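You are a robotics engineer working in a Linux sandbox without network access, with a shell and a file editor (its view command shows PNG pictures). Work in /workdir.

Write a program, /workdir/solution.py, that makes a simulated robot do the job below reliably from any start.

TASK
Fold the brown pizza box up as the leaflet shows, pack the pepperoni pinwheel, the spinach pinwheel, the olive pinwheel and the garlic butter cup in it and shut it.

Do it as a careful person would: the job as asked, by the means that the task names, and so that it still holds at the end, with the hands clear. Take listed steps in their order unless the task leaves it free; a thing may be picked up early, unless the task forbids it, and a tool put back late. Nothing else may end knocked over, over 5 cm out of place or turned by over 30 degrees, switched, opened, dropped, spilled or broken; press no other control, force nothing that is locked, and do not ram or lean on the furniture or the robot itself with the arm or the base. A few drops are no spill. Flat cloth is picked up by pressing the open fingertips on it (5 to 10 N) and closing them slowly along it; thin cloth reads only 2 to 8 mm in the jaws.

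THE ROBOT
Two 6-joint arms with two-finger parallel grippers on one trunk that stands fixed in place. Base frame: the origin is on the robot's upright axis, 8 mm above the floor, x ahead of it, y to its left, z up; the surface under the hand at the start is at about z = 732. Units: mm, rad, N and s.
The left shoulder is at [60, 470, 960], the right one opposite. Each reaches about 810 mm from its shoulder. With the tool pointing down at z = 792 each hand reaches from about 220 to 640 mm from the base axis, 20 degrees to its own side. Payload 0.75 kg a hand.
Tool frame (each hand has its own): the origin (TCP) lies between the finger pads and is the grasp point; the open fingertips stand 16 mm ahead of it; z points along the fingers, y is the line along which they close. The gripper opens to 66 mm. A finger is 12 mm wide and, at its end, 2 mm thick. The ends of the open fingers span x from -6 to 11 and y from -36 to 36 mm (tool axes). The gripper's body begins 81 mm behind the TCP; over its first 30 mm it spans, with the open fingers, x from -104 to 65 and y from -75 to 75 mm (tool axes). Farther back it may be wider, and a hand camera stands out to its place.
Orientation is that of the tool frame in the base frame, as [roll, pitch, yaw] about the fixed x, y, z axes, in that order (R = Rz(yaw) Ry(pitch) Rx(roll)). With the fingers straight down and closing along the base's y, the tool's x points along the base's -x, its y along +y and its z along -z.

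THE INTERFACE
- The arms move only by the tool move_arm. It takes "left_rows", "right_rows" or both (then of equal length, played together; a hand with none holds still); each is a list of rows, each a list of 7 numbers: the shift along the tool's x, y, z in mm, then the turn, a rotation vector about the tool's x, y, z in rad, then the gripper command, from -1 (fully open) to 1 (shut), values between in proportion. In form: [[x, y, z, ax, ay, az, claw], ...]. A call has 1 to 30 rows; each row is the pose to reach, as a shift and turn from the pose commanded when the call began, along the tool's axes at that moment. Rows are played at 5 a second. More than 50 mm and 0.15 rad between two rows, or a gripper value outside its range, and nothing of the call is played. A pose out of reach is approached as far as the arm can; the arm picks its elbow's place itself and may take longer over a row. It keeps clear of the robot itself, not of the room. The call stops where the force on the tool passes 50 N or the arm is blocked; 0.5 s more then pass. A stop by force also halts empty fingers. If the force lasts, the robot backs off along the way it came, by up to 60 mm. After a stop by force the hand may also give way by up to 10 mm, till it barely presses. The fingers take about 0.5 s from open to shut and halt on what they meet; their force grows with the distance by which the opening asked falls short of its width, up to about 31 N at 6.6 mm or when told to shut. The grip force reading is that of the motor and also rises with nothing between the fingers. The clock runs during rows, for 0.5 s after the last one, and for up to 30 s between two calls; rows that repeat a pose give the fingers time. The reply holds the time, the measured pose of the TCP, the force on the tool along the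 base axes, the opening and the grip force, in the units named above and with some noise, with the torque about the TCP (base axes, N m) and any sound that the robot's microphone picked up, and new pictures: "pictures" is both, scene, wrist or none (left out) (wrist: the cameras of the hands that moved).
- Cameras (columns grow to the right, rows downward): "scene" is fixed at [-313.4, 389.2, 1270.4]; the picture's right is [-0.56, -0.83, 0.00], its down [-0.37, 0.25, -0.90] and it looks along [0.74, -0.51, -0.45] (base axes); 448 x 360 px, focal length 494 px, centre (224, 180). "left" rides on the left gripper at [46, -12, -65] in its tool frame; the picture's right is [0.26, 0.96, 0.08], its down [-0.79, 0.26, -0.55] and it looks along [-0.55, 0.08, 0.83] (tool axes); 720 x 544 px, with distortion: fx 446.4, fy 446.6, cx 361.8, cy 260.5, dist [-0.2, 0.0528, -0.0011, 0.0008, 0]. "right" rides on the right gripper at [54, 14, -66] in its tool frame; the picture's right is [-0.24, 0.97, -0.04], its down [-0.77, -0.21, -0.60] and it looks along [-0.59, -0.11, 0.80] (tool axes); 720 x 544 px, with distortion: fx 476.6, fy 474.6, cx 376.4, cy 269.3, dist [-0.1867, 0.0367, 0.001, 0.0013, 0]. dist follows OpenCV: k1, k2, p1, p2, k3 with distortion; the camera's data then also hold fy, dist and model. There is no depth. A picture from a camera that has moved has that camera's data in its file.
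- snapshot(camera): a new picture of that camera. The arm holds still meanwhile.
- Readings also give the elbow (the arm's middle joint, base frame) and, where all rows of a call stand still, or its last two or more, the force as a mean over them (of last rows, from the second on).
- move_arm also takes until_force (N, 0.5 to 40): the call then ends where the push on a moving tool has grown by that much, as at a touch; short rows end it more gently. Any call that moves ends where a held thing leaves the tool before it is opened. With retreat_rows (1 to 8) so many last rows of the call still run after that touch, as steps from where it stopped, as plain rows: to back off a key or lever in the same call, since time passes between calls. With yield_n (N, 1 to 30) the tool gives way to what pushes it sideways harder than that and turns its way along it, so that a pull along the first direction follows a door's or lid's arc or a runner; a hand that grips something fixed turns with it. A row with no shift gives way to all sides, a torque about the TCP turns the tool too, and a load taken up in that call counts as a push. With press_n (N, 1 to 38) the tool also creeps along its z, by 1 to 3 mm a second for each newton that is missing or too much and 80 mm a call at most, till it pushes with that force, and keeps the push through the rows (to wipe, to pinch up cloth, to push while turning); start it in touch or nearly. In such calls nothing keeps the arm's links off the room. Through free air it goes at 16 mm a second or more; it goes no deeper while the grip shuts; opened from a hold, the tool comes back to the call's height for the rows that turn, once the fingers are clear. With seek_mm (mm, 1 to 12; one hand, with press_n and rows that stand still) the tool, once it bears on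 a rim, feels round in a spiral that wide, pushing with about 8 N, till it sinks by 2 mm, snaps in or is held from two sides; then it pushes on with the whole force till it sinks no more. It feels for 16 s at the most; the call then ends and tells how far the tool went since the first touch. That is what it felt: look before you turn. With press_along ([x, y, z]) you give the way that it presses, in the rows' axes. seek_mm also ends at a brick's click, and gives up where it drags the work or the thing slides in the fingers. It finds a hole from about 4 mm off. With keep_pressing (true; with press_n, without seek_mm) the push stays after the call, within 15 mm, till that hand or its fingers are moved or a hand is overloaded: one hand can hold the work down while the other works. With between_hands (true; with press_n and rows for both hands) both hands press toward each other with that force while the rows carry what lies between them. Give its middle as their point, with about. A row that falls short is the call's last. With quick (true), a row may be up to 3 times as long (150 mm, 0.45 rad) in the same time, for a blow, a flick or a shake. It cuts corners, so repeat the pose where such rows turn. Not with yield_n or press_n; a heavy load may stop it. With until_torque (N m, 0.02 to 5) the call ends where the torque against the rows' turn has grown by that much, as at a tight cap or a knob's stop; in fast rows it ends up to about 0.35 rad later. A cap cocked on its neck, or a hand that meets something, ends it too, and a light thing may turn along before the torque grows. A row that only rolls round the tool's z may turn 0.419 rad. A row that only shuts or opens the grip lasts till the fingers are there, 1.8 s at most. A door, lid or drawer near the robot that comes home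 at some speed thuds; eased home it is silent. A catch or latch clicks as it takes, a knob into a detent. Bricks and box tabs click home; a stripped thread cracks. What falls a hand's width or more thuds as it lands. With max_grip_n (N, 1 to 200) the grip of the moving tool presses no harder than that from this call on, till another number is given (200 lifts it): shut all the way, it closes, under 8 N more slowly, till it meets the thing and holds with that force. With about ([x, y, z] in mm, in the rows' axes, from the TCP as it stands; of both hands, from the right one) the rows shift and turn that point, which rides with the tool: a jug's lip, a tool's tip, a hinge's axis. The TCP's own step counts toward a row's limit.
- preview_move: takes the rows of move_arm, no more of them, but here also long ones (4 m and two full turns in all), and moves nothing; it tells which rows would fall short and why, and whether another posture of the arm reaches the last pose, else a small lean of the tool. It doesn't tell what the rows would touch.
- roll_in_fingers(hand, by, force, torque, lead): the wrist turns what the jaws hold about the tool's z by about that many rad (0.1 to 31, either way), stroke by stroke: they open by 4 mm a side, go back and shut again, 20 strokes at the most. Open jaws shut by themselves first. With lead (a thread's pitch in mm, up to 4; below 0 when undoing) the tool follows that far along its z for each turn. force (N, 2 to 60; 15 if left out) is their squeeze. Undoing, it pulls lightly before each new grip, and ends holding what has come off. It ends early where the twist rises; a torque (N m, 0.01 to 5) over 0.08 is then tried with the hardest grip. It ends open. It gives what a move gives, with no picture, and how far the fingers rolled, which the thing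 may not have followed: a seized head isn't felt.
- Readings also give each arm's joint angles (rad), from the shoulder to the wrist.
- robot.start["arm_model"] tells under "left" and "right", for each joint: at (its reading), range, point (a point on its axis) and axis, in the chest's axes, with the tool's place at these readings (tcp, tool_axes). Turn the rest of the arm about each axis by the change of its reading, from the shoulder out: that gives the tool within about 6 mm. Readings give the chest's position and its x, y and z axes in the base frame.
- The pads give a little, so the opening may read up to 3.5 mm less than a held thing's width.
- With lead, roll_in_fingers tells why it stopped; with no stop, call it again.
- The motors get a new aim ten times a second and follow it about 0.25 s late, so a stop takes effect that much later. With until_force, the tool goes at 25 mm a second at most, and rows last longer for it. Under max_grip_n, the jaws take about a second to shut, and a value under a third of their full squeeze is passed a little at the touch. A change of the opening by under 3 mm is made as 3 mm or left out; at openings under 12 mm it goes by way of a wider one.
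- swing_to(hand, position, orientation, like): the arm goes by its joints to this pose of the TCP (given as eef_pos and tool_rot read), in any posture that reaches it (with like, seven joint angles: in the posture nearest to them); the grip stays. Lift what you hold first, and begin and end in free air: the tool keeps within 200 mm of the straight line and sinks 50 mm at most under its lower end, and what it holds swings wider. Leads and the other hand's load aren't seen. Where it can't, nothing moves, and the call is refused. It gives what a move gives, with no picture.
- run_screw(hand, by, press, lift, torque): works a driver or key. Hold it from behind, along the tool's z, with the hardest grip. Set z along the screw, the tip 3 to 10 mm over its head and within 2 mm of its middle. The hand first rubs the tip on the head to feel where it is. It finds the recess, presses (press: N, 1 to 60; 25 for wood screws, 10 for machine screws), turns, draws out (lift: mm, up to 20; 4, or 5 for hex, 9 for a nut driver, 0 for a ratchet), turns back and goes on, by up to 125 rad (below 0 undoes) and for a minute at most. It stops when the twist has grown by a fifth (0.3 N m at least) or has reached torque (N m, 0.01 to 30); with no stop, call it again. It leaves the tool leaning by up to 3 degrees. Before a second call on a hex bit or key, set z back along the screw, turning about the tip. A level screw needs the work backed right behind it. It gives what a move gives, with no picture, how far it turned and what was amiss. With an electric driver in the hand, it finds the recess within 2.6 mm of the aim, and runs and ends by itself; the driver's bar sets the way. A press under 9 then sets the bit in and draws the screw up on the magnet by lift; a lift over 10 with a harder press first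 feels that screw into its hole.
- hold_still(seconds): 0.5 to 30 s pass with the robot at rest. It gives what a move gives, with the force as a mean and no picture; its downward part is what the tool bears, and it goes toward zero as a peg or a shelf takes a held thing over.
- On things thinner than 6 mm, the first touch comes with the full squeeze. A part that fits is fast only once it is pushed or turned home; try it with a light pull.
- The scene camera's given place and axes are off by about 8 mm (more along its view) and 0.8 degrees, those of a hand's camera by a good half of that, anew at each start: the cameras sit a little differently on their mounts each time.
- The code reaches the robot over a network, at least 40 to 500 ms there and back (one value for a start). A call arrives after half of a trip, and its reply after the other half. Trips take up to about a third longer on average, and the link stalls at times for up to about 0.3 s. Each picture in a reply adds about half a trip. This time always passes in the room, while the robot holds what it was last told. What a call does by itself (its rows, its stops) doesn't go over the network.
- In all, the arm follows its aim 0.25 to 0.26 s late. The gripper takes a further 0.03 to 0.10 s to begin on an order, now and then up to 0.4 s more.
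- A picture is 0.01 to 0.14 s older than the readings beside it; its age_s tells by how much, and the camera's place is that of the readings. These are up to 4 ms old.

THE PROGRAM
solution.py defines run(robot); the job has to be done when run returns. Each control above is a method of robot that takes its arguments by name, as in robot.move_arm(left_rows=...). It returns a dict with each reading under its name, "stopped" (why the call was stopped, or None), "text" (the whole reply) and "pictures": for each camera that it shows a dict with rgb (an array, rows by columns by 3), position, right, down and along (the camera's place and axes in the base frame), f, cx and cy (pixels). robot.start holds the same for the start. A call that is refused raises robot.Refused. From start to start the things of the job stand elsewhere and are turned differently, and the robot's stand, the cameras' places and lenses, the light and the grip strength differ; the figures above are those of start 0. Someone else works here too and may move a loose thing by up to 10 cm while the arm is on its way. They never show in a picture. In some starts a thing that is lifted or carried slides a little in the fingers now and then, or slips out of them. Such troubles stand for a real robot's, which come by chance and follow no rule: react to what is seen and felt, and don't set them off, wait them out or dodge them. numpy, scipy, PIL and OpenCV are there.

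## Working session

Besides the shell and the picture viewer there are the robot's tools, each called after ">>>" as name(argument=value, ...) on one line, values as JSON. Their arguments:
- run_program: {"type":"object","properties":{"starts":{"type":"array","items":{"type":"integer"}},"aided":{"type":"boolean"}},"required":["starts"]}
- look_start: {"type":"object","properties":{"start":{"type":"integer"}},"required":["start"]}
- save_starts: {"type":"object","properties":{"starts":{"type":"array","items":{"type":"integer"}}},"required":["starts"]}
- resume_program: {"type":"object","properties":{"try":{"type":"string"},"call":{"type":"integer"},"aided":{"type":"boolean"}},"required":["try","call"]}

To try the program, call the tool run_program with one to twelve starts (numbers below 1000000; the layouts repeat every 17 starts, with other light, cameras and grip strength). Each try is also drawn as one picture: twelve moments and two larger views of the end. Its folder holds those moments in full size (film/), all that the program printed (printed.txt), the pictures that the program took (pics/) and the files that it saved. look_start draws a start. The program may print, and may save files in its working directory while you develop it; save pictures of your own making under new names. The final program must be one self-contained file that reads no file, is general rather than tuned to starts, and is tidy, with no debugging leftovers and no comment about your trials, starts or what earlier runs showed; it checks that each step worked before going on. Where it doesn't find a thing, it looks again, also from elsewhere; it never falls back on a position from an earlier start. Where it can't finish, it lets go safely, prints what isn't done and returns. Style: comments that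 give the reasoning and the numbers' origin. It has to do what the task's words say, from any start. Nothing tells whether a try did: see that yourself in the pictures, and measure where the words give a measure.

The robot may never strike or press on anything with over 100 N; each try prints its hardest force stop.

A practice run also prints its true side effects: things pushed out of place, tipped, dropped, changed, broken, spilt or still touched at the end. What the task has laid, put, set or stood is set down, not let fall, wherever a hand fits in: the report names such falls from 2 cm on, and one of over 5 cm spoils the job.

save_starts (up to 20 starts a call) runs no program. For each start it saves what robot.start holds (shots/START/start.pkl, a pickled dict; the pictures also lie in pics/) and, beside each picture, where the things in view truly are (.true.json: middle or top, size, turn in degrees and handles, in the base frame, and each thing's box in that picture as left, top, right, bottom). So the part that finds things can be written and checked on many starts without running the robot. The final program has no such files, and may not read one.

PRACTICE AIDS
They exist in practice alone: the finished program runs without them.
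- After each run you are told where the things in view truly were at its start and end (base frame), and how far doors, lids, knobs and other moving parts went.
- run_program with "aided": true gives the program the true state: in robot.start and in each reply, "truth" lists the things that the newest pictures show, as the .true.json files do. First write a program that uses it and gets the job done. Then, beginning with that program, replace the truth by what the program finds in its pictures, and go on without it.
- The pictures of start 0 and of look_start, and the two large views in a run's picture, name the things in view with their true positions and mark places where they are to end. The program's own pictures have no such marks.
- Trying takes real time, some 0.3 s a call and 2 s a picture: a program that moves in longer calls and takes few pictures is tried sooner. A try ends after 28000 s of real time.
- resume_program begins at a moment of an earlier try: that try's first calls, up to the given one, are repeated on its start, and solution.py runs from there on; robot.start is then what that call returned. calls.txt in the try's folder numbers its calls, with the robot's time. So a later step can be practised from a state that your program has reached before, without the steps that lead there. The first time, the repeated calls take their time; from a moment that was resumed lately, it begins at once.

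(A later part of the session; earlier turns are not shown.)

```bash
cd /workdir && ./lg 053_126 'STEP roll' 'CRASH' 220 | tail -n +10 | head -50; echo;  ./lg 053_133 'STEP roll' 'DONE roll' 220 | tail -n 14
```

```text
[330 739s] P bend:1158 l[-84 73 76] d[1.3 -0.6 2.3] F[1 -0 -4] g66/0.1 | nS=86 nFE=84
[332 750s] P roll_over:1254 l[31 122 80] d[1.3 2.9 0] F[-5 6 -0] g47/0.0 | front=88 top=4 inner=3 fS=83 fFE=89 nS=84 nFE=89
[333 752s] P roll_over:1261 l[31 99 76] d[1.3 2.7 -0.5] F[-5 10 2] g43/0.1 | front=92 top=19 inner=12 fFE=101 nFE=104
[334 754s] P roll_over:1261 l[32 90 68] d[1.6 -2.1 3.2] F[-3 6 6] g44/0.1 | top=37 nFE=103
[335 756s] P roll_over:1261 l[31 86 58] d[0.6 -5.5 2.8] F[2 -2 7] g44/1.9 | front=91 top=55 fFE=97 nFE=96
[336 760s] P roll_over:1261 l[30 87 44] d[0.5 -2.3 -3.1] F[-1 3 5] g44/1.3 | front=85 top=86 fS=88 fFE=91 nS=88 nFE=91
[337 762s] P roll_over:1261 l[31 87 37] d[0.7 4.1 -2.2] F[-6 7 10] g41/0.0 | top=90 inner=25 fS=90 fFE=89 nS=90 nFE=89
[338 764s] P roll_over:1261 l[32 88 24] d[1.6 5.5 -3.7] F[-6 4 6] g42/0.9 | front=88 top=97 inner=41 fFE=90 nFE=90
[339 766s] P roll_over:1262 r[-2 -90 72] d[-0.5 1.7 2.5] F[6 5 -3] g66/0.1 | inner=42
 # 340 ['stopped in row 8 (left hand): the held thing left the tool; the commanded pose is now the measured one']
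[343 772s] P roll_over:1264 l[32 88 3] d[1.8 2.8 -1.5] F[-4 8 6] g30/3.8 | 393 -9 743 yaw 1 front=89 inner=62
[344 774s] P roll_over:1265 l[30 93 6] d[0.1 -0.9 0.4] F[8 -8 -2] g9/24.6 | 391 -12 744 yaw 1 tilt 1 front=90 top=72 inner=109 fS=88 nS=88
[346 787s] P lock_tabs:1272 r[-70 90 85] d[0 -1.7 0.9] F[-4 -14 0] g0/20.0 | 391 -12 745 yaw 1 tilt 1 back=1
[347] L roll_over:1266 n33 0.99 e[0.2 -6.8 -0.1] top:90/72 inner:90/109
[348 789s] P lock_tabs:1275 r[-70 92 56] d[0.3 0.3 2.1] F[1 3 2] g0/20.0
[349 794s] P lock_tabs:1277 r[-74 84 31] d[-3.7 -7.4 -22.8] F[3 4 11] g0/19.7 l[33 100 6] d[-0.2 -0.2 -0.3] F[5 -8 -3] g9/10.8 | 390 -11 745 yaw 1 tilt 1 top=73 inner=108
[350 797s] P lock_tabs:1278 l[33 101 6] d[-0.3 0.3 -0.2] F[2 -3 -4] g14/0.0 | 390 -11 748 yaw 1 tilt 3 top=74 inner=105
[351 798s] P lock_tabs:1281 l[33 101 6] d[-0.4 0.3 -0.2] F[5 -6 1] g9/24.8 | top=75 fS=89
[352 804s] P lock_tabs:1277 r[-73 82 27] d[-3.2 -9.5 -26.5] F[4 3 17] g0/19.6 l[32 100 6] d[-0.9 -0.1 -0.3] F[3 -5 -0] g9/10.7 | 389 -11 748 yaw 1 tilt 3
[353 807s] P lock_tabs:1278 l[34 101 6] d[0.5 0.5 0.3] F[5 -6 -2] g14/0.1 | 389 -12 748 yaw 1 tilt 3 top=76 inner=103
[354 808s] P lock_tabs:1281 l[34 101 6] d[0.4 0.4 0.4] F[7 -8 -2] g9/24.8 | 389 -11 748 yaw 1 tilt 3 top=77 inner=104
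[355 814s] P lock_tabs:1277 r[-73 81 26] d[-3.3 -10.4 -27.9] F[5 3 23] g0/19.8 l[33 101 7] d[-0.3 0.5 0.6] F[-1 1 0] g10/10.6 | inner=103
[356 817s] P lock_tabs:1278 l[33 101 7] d[-0.3 0.2 0.8] F[4 -6 -2] g14/0.0 | 388 -11 748 yaw 1 tilt 3 inner=102
[357 818s] P lock_tabs:1281 l[33 101 7] d[-0.3 0.1 1] F[-2 1 -1] g9/25.0 | 388 -11 749 yaw 1 tilt 3 top=78 inner=103
[358 824s] P lock_tabs:1277 r[-74 81 25] d[-3.6 -10.6 -28.6] F[3 4 23] g0/19.9 l[33 101 7] d[-0.4 0.1 1] F[-0 -2 -0] g10/10.0
[359 827s] P lock_tabs:1278 l[33 101 7] d[-0.2 0.4 1.1] F[2 -2 -3] g14/0.1 | inner=101
[360 829s] P lock_tabs:1281 l[33 100 7] d[-0.1 -0.4 1.2] F[4 -5 1] g9/25.3 | 387 -11 749 yaw 1 tilt 3 inner=102
[361 831s] P lock_tabs:1282 l[30 93 17] d[0.1 -0.2 -1] F[7 -8 -3] g36/0.1 r[-75 80 22] d[-5.3 -11.9 -32] F[1 3 9] g0/19.7 | 384 -13 756 yaw -1 tilt 8 inner=101 back=2
[363 839s] P lock_tabs:1284 r[-72 -38 85] d[-0.3 0.3 0.9] F[2 7 -2] g0/20.0 | 381 -11 744 yaw 0
[364 840s] P lock_tabs:1286 l[29 94 13] d[-0.9 0.2 -0] F[6 -8 -3] g66/0.1
[366 853s] P press:1011 r[0 -20 3] d[0.2 -0.8 -0.7] F[-4 -5 18] g66/0.0 | 382 -11 743 yaw 0 nS=89
[367 855s] P lock_tabs:1289 l[30 93 102] d[0.4 -0.5 -1.2] F[1 -1 -4] g66/0.0
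[368 859s] P lock_tabs:1290 l[-36 344 167] d[0.3 -3.2 -0.6] F[6 -4 -1] g66/0.1
TROUBLE 368 the tabs do not click into their slots [('attempt', 1613), ('roll_over', 1266), ('lock_tabs', 1293)]
[371 862s] P let_go:924 l[-38 347 166] d[-0.2 0.4 -0.2] F[6 -3 0] g66/0.1 r[2 -19 4] d[1.5 1 0.8] F[-4 -3 3] g66/0.1
[372 863s] P let_go:929 l[-38 346 226] d[0.1 -0.1 0.1] F[2 -0 -4] g66/0.0
[373 865s] P let_go:929 r[2 -49 57] d[0.3 1.2 2.4] F[4 5 -4] g66/0.0
[375 873s] P let_go:930 l[-38 347 167] d[-1.4 -0.3 -0.3] F[-1 -0 3] g66/0.1 r[-45 -311 168] d[0.5 1.4 0.6] F[5 3 0] g66/0.1 | nW=1
[379 882s] L FAIL attempt:1617<run:1728
[383 895s] L FAIL attempt:1617<run:1728
[387 918s] L FAIL attempt:1617<run:1728
CRASH Traceback (most recent call last):

[337 880s] P roll_over:1264 l[30 87 3] d[0.4 1.9 -1.6] F[-4 6 6] g29/1.7 | 394 0 746 yaw 0 front=90 inner=61
[338 883s] P roll_over:1265 l[30 93 7] d[-0.2 -0.1 0.9] F[7 -8 -3] g9/23.4 | 393 -2 747 yaw 0 tilt 1 top=68 inner=112 back=1 fS=88 nS=88
[340 896s] P lock_tabs:1272 r[-71 91 82] d[-0.6 -0.3 -2] F[1 5 1] g0/18.4 | 393 -2 748 yaw 0 tilt 1
[341 896s] L FAIL roll_over:1266<attempt:1613
[342 899s] P lock_tabs:1275 r[-71 91 58] d[-0.6 -0.2 3.6] F[1 3 4] g0/17.8
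 # 343 ['heard: click, click']
[343 905s] P lock_tabs:1277 r[-71 91 53] d[-1.4 -0.2 -1] F[-4 -11 23] g0/18.2 l[30 94 8] d[0.4 0.3 1.9] F[2 -3 -6] g9/9.1 | 394 -2 749 yaw 0 tilt 2 top=80 inner=100 fS=89 nS=89
[344 907s] P lock_tabs:1278 l[30 94 8] d[-0.1 -0.2 1.9] F[1 -2 -3] g14/0.1 | 393 -2 746 yaw 0 top=88 inner=92
[345 909s] P lock_tabs:1282 l[30 94 18] d[-0.2 0.9 0.3] F[7 -7 -3] g36/0.0 r[-71 91 51] d[-1.3 -0.4 -2.5] F[-3 -9 22] g0/17.9 | inner=91
[347 918s] P lock_tabs:1284 r[-69 -38 84] d[1.3 0.6 0.3] F[2 7 -2] g0/18.4 | 392 -3 746 yaw 0 front=89 top=89 inner=90
[348 919s] P lock_tabs:1286 l[31 94 14] d[0.8 0.7 0.3] F[6 -6 -3] g66/0.1
[349 922s] P lock_tabs:1289 l[31 94 104] d[0.7 0.3 0.4] F[1 0 -3] g66/0.1
[350 926s] P lock_tabs:1290 l[-44 328 165] d[0.8 -0.8 0] F[5 -3 0] g66/0.1
[352 928s] DONE roll
```

```bash
cd /workdir && cat dev/t_food.py; cat showf; ./show 2 600 053_120:67 053_122:64
```

```text
exec(open('/workdir/dev/lib.py').read())
C=[]
for d in sorted(glob.glob('/workdir/runs/045*')):
    D=pickle.load(open(d+'/survey.pkl','rb')); V=[]
    for p,pose,bl,n in D['views']:
        v=View(p); v.pose=pose; v.blind=np.maximum(v.dark,bl.astype(np.float32)); V.append(v)
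    C.append((d[-3:],V,Box(D['box']),D))
for f in sorted(glob.glob('/workdir/runs/%s/w*_food.pkl'%sys.argv[1])):
    D=pickle.load(open(f,'rb'))
    if len(D['views'])==1: D,V,b,t=load(f); C.append((f.split('/')[3][9:]+':'+f[-13:-9],V,b,D))
for w,g in eval(sys.argv[2]) if sys.argv[2:] else [(None,1)]:
    E=[];bad=[]
    for tag,V,b,D in C:
        if w is not None:
            for v in V: L=np.log(v.rgb+8); v.warmth=np.float32(g*(L@vec(1,w-1,-w)))
        T={k[:3]:apply(D['E'],t['centre']) for k,t in D['T'].items() if 'pinw' in k or 'cup' in k}; F=find_food(V,b)
        if len(V)>1:
            e=[min(norm((f-t)[:2]) for t in T.values()) for f in F]
            if len(F)!=4 or max(e)>6: bad.append((tag,np.round(e).tolist()))
        else:
            tip=apply(V[0].pose,(0,0,130)); k=min(T,key=lambda k:norm(T[k]-tip))
            if norm(T[k]-tip)>110: continue
            e=min([norm((f-T[k])[:2]) for f in F]+[99]); E.append(e)
            if e>5: bad.append((tag,k,round(e,1)))
    print(w,g,len(E),np.percentile(E,[50,75,90]),*bad)
#!/usr/bin/env python3
"""./showf cols width run:n ... food fits (green) and truth (red)"""
exec(open('/workdir/dev/lib.py').read()); I=[]
for a in sys.argv[3:]:
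    r,n,*k=a.split(':'); D,V,b0,t=load(W(r.replace('_','*'),int(n),'food')); v=V[-1]; im=v.raw[...,::-1].copy()
    for f in find_food([v],b0):
        f,r,s=fit_round(v,f)
        for p in v.project(np.vstack([f+FOOD_TOP*Z+r*compass(40),f+20*Z])): cv2.circle(im,tuple(map(int,p)),2,(0,255,0),-1)
    for k,t in D['T'].items():
        if 'pinw' in k or 'cup' in k: cv2.circle(im,tuple(map(int,v.project(apply(D['E'],t['centre'])+10*Z))),4,(255,0,0),-1)
    cv2.putText(im,a,(5,25),0,.9,(0,255,255),2); I.append(im)
sheet(I,int(sys.argv[1]),int(sys.argv[2]))
```

View /workdir/v/sheet.png

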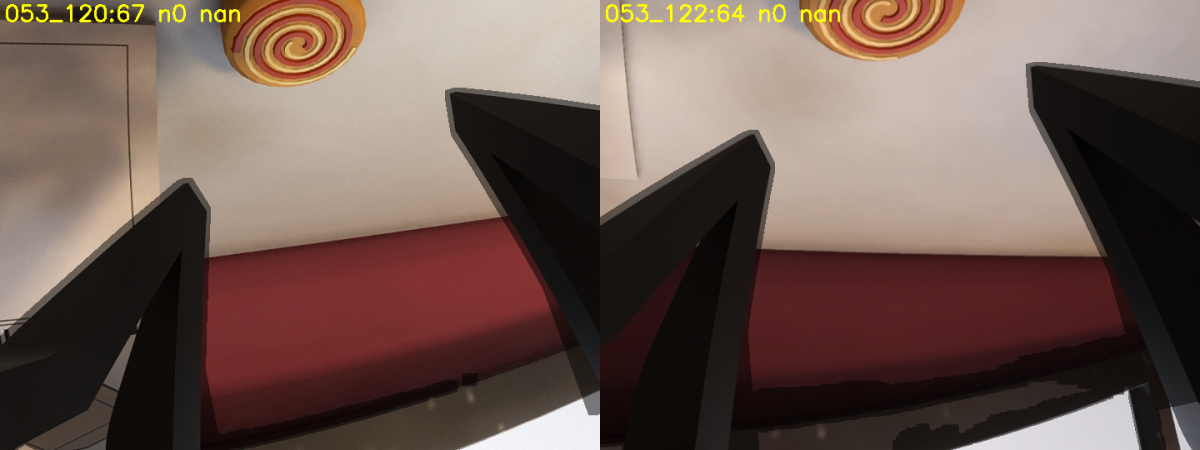

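```bash
cd /workdir && wc -l src/*.py && cat src/10_geom.py src/20_arm.py
```

```text
   93 src/10_geom.py
  263 src/20_arm.py
  146 src/30_cam.py
  114 src/40_box.py
  169 src/50_see.py
   69 src/60_food.py
  139 src/70_job.py
  413 src/75_fold.py
  165 src/80_pack.py
   60 src/90_run.py
 1631 total
import itertools
import re
from contextlib import suppress

import cv2
import numpy as np
from scipy.optimize import least_squares
from scipy.spatial.transform import Rotation

HANDS = ("left", "right")
X, Y, Z = np.eye(3)
LEVEL = X + Y  # as a factor, it drops the height


class Failed(Exception):
    """A step could not be finished; the text says which."""


# --------------------------------------------------------------------------- geometry

def vec(*values):
    return np.array(values, float)


def unit(v):
    return v / (np.linalg.norm(v, axis=-1, keepdims=True) + 1e-12)


def dot(a, b):
    return (a * b).sum(-1)


def norm(v):
    return np.linalg.norm(v, axis=-1)


def sin(degrees):
    return np.sin(np.radians(degrees))


def cos(degrees):
    return np.cos(np.radians(degrees))


def rot(rotvec):
    return cv2.Rodrigues(np.asarray(rotvec, float))[0]


def turn(axis, degrees):
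    return rot(np.asarray(axis, float) * np.radians(degrees))


def rotvec(matrix):
    return Rotation.from_matrix(matrix).as_rotvec()


def frame(axes=np.eye(3), origin=(0, 0, 0)):
    """A rigid pose as a 4 x 4 matrix."""
    pose = np.eye(4)
    pose[:3, :3], pose[:3, 3] = axes, origin
    return pose


def shift(by):
    return frame(origin=by)


def inverse(pose):
    return frame(pose[:3, :3].T, -pose[:3, :3].T @ pose[:3, 3])


def apply(pose, points):
    return np.asarray(points, float) @ pose[:3, :3].T + pose[:3, 3]


def nudge(change):
    """A small pose change from three shifts in mm and three turns in mrad."""
    return frame(rot(change[3:6] / 1000), change[:3])


def hinge(point, axis, degrees):
    """The turn about a line."""
    axes = turn(axis, degrees)
    return frame(axes, point - axes @ point)


def pointing(along, camera_side):
    """Tool axes with the fingers along one direction and the camera toward another."""
    z = unit(np.asarray(along, float))
    y = unit(np.cross(z, camera_side))
    return np.column_stack([np.cross(y, z), y, z])


# --------------------------------------------------------------------------- arms

OPEN = 66.0
WRIST_TO_TOOL = 200
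TIP = vec(3, 0, 16.2)  # middle of the shut fingertips in the tool frame


def tip_at(point, axes, side=0.0):
    """The tool pose that puts a fingertip, `side` mm along the tool's y, on a point."""
    return frame(axes, np.asarray(point, float) - axes @ (TIP + side * Y))


class Arm:
    """Kinematics of one arm, with the errors of its joints.

    Joint angles are always as the motors read them. `read_pose` is the pose that the robot
    would report for them, `pose` the true one, which differs by the joints' zero offsets.
    """

    JOINTS = [0, 1, 3, 4, 5, 6]  # the third of the seven readings is a dummy
    # A joint stops short of its command by sag * load + direction * (drag + load_drag * |load|),
    # in rad, with the load of gravity in N m. Fitted to free moves; the rest is about 1 mm.
    SAG = vec(0, 3.2, 1.6, 12, 2.5, 0) / 1000
    DRAG = vec(2.8, 9, 5.3, 1.9, 4, 2) / 1000
    LOAD_DRAG = vec(0, 1.4, 0.5, 2.2, 0, 0) / 1000
    STIFFNESS = vec(150, 195, 300, 50, 120, 30)  # N m / rad, from pressing on the table

    def __init__(self, name, start):
        model, chest = start["arm_model"][name], np.array(start["chest position"])
        self.name, self.side = name, 1 if name == "left" else -1
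        self.zero = np.array(model["at"])[self.JOINTS]
        self.limits = np.array(model["range"])[self.JOINTS] + [0.08, -0.08]
        self.limits[2, 0] = 0.3  # the elbow is straight at 0.2 rad
        self.points = np.array(model["point"])[self.JOINTS] + chest
        self.axes = unit(np.array(model["axis"])[self.JOINTS])
        self.tool = frame(rot(rotvec(np.array(model["tool_axes"]).T)), model["tcp"] + chest)
        self.offsets = np.zeros(6)
        self.read(start)
        self.command = self.read_pose(self.q)  # the pose that the robot was last told
        self.aim = self.q.copy()  # where the joints are meant to be
        self.heading = np.zeros(6)  # which way each joint went last, -1 to 1
        self.push = np.zeros(3)  # the force that the tool is meant to exert
        self.opening = OPEN

    def read(self, reply):
        read = frame(Rotation.from_euler("xyz", reply[self.name + "_tool_rot"]).as_matrix(),
                     reply[self.name + "_eef_pos"])
        # The pose is reported more finely than the angles, so these are refined from it.
        angles = np.array(reply[self.name + "_joint angles"])[self.JOINTS]
        self.q = self._solve(read, angles, limited=False)[0]
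        self.gap = reply[self.name + "_finger_gap"]

    def _chain(self, q):
        """The tool's pose, and each joint's point and axis."""
        axes, origin, points, directions = np.eye(3), np.zeros(3), [], []
        for point, axis, angle in zip(self.points, self.axes, q - self.zero):
            points.append(axes @ point + origin)
            directions.append(axes @ axis)
            axes = axes @ rot(axis * angle)
            origin = points[-1] - axes @ point
        return frame(axes, origin) @ self.tool, np.array(points), np.array(directions)

    def read_pose(self, q):
        return self._chain(q)[0]

    def pose(self, q=None):
        return self.read_pose((self.q if q is None else q) + self.offsets)

    @property
    def lag(self):
        """From where the fingertips are to where they are meant to be."""
        return apply(self.pose(self.aim), TIP) - apply(self.pose(), TIP)

    def _solve(self, target, q, limited=True):
        lever = WRIST_TO_TOOL  # weighs turns against shifts
        for _ in range(40):
            pose, points, axes = self._chain(q)
            error = np.r_[target[:3, 3] - pose[:3, 3], lever * rotvec(target[:3, :3] @ pose[:3, :3].T)]
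            if np.linalg.norm(error) < 0.05:
                break
            jacobian = np.vstack([np.cross(axes, pose[:3, 3] - points).T, lever * axes.T])
            step = np.linalg.solve(jacobian.T @ jacobian + 30 * np.eye(6), jacobian.T @ error)
            q = q + step / max(1, np.abs(step).max() / 0.4)
            if limited:
                q = np.clip(q, *self.limits.T)
        return q, np.linalg.norm(error)

    def solve(self, target, near=None):
        """Joint angles for a true pose, and by how many mm they miss it."""
        if near is not None:
            q, miss = self._solve(target, near + self.offsets)
            return q - self.offsets, miss
        for roll in (0, 2, -2):
            q, miss = self.solve(target, vec(0.7, 0.4, 1.2, 0, 1.2, roll))
            if miss < 0.1:
                break
        return q, miss

    def reaches(self, pose):
        return self.solve(pose)[1] < 0.1

    def lead(self, q, heading, push):
        """How far the command has to lie beyond q to get there and exert this force."""
        pose, points, axes = self._chain(q)
        # Upper arm, forearm and hand: the last joint that bears each, its kg and its middle.
        links = ((1, 0.8, 0.4 * points[1] + 0.6 * points[2]), (2, 0.75, 0.4 * points[2] + 0.6 * points[4]),
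                 (5, 0.95, apply(pose, (15, 0, -125))))
        load = sum(9.81e-3 * mass * np.cross(axes, middle - points)[:, 2] * (np.arange(6) <= last)
                   for last, mass, middle in links)
        torque = np.cross(axes, apply(pose, TIP) - points) @ push / 1000
        return self.SAG * load + heading * (self.DRAG + self.LOAD_DRAG * np.abs(load)) + torque / self.STIFFNESS


class Way:
    """A way for one arm from where it is meant to be, as steps of joint angles, opening and force."""

    def __init__(self, arm):
        self.arm = arm
        self.steps = [np.r_[arm.aim, arm.opening, arm.push]]

    def _add(self, angles, opening, push):
        before = self.steps[-1][6:]
        after = np.r_[before[0] if opening is None else opening, before[1:] if push is None else push]
        self.steps += list(np.hstack([angles, np.linspace(before, after, len(angles) + 1)[1:]]))
        return self

    def _reach(self, pose, near):
        q, miss = self.arm.solve(pose, near)
        if miss > 3:
            raise Failed(f"the {self.arm.name} hand cannot reach {pose[:3, 3].round()}")
        return q

    def line(self, pose, speed=100, opening=None, push=None):
        """Straight to a true pose at so many mm/s; a turn counts by what it moves at 120 mm."""
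        q = self.steps[-1][:6]
        begin = self.arm.pose(q)
        move, spin = pose[:3, 3] - begin[:3, 3], rotvec(begin[:3, :3].T @ pose[:3, :3])
        count = int(max(np.linalg.norm(move), 120 * np.linalg.norm(spin)) * ROWS_PER_S / speed) + 1
        angles = []
        for part in np.arange(1, count + 1) / count:
            q = self._reach(frame(begin[:3, :3] @ rot(spin * part), begin[:3, 3] + move * part), q)
            angles.append(q)
        return self._add(angles, opening, push)

    def through(self, poses, push=None):
        """One row for each true pose, so that two hands can keep in step."""
        angles = [self.steps[-1][:6]]
        for pose in poses:
            angles.append(self._reach(pose, angles[-1]))
        return self._add(angles[1:], None, push)

    def swing(self, pose, opening=None):
        """By the joints to a true pose; for free air, where the wrist may have to unwind."""
        begin, end = self.steps[-1][:6], self._reach(pose, None)
        count = int(np.abs(end - begin).max() / 0.1) + 1
        return self._add(np.linspace(begin, end, count + 1)[1:], opening, np.zeros(3))

    def stay(self, rows=2, opening=None, push=None):
        return self._add([self.steps[-1][:6]] * rows, opening, push)

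    def by(self, move, speed=100, opening=None, push=None):
        return self.line(shift(move) @ self.end, speed, opening, push)

    @property
    def end(self):
        return self.arm.pose(self.steps[-1][:6])


ROWS_PER_S, ROWS_PER_CALL = 5, 30


class Rig:
    """Plays ways on the robot and keeps the arms' readings."""

    def __init__(self, robot):
        self.robot = robot
        self.arms = {name: Arm(name, robot.start) for name in HANDS}
        self.reply = robot.start
        self.heard = ""

    def _call(self, control, **arguments):
        """Makes one call. Where the robot stopped since it thinks a held thing gone, this gives that row."""
        try:
            self.reply = control(**arguments)
        except self.robot.Refused as refusal:
            raise Failed(f"a move was refused: {refusal}") from None
        self.heard += self.reply["text"]
        for arm in self.arms.values():
            arm.read(self.reply)
        stop = self.reply["stopped"] or ""
        if "left the tool" in stop:
            return int((re.findall(r"row (\d+)", stop) or [1])[0])
        if stop or "out of reach" in self.reply["text"]:
            raise Failed(stop or "a pose was out of reach")
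        return None

    def _set_commands(self):
        """Rows count from a command that is never reported and that any stop changes, for both arms.

        A short absolute move makes it known again.
        """
        for _ in range(3):
            if not any([self._call(self.robot.swing_to, hand=arm.name, position=arm.command[:3, 3].tolist(),
                                   orientation=Rotation.from_matrix(arm.command[:3, :3]).as_euler("xyz").tolist(),
                                   like=np.insert(arm.q, 2, 0).tolist()) for arm in self.arms.values()]):
                return
        raise Failed("the arms keep stopping")

    def anchor(self):
        """Begins afresh from where the arms are, without any push."""
        for arm in self.arms.values():
            arm.command = shift(3 * Z) @ arm.read_pose(arm.q)
        self._set_commands()
        for arm in self.arms.values():
            arm.aim, arm.push = arm.q.copy(), np.zeros(3)

    @staticmethod
    def _commands(way, length):
        """The commands, as joint angles and opening, that make the arm follow a way."""
        arm, steps = way.arm, way.steps + way.steps[-1:] * (length - len(way.steps))
        commands = [np.r_[arm._solve(arm.command, arm.aim, limited=False)[0], arm.opening]]
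        for before, step in zip(steps, steps[1:]):
            arm.heading = np.clip(arm.heading + (step - before)[:6] / 0.002, -1, 1)
            commands.append(np.r_[step[:6] + arm.lead(step[:6], arm.heading, step[7:]), step[6]])
        arm.aim, arm.opening, arm.push = steps[-1][:6], steps[-1][6], steps[-1][7:]
        return np.array(commands)

    def play(self, *ways, is_lost=lambda: False, **options):
        """Plays one way, or one for each arm together."""
        length = max(len(way.steps) for way in ways)
        commands = {way.arm: self._commands(way, length) for way in ways}
        rows = {arm: [] for arm in commands}
        for index in range(1, length):
            jumps = [inverse(arm.read_pose(c[index - 1, :6])) @ arm.read_pose(c[index, :6])
                     for arm, c in commands.items()]
            # A row may be 50 mm and 0.15 rad long.
            parts = 1 + int(max(max(np.linalg.norm(jump[:3, 3]) / 45, np.linalg.norm(rotvec(jump[:3, :3])) / 0.14)
                                for jump in jumps))
            for arm, c in commands.items():
                rows[arm] += [(arm.read_pose(row[:6]), np.clip(row[6], 0, OPEN))
                              for row in np.linspace(c[index - 1], c[index], parts + 1)[1:]]
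        while rows[ways[0].arm]:
            call = {}
            for arm in rows:
                back = inverse(arm.command)
                call[arm.name + "_rows"] = [
                    np.r_[(back @ pose)[:3, 3], rotvec((back @ pose)[:3, :3]), 1 - 2 * opening / OPEN].tolist()
                    for pose, opening in rows[arm][:ROWS_PER_CALL]]
            stopped_at = self._call(self.robot.move_arm, **call, **options)
            for arm in rows:
                played, rows[arm] = rows[arm][:stopped_at or ROWS_PER_CALL], rows[arm][stopped_at or ROWS_PER_CALL:]
                arm.command = played[-1][0]
            if stopped_at and is_lost():
                self.anchor()
                return
            if stopped_at:
                self._set_commands()

    def wait(self, seconds):
        if self._call(self.robot.hold_still, seconds=seconds):
            self._set_commands()
```

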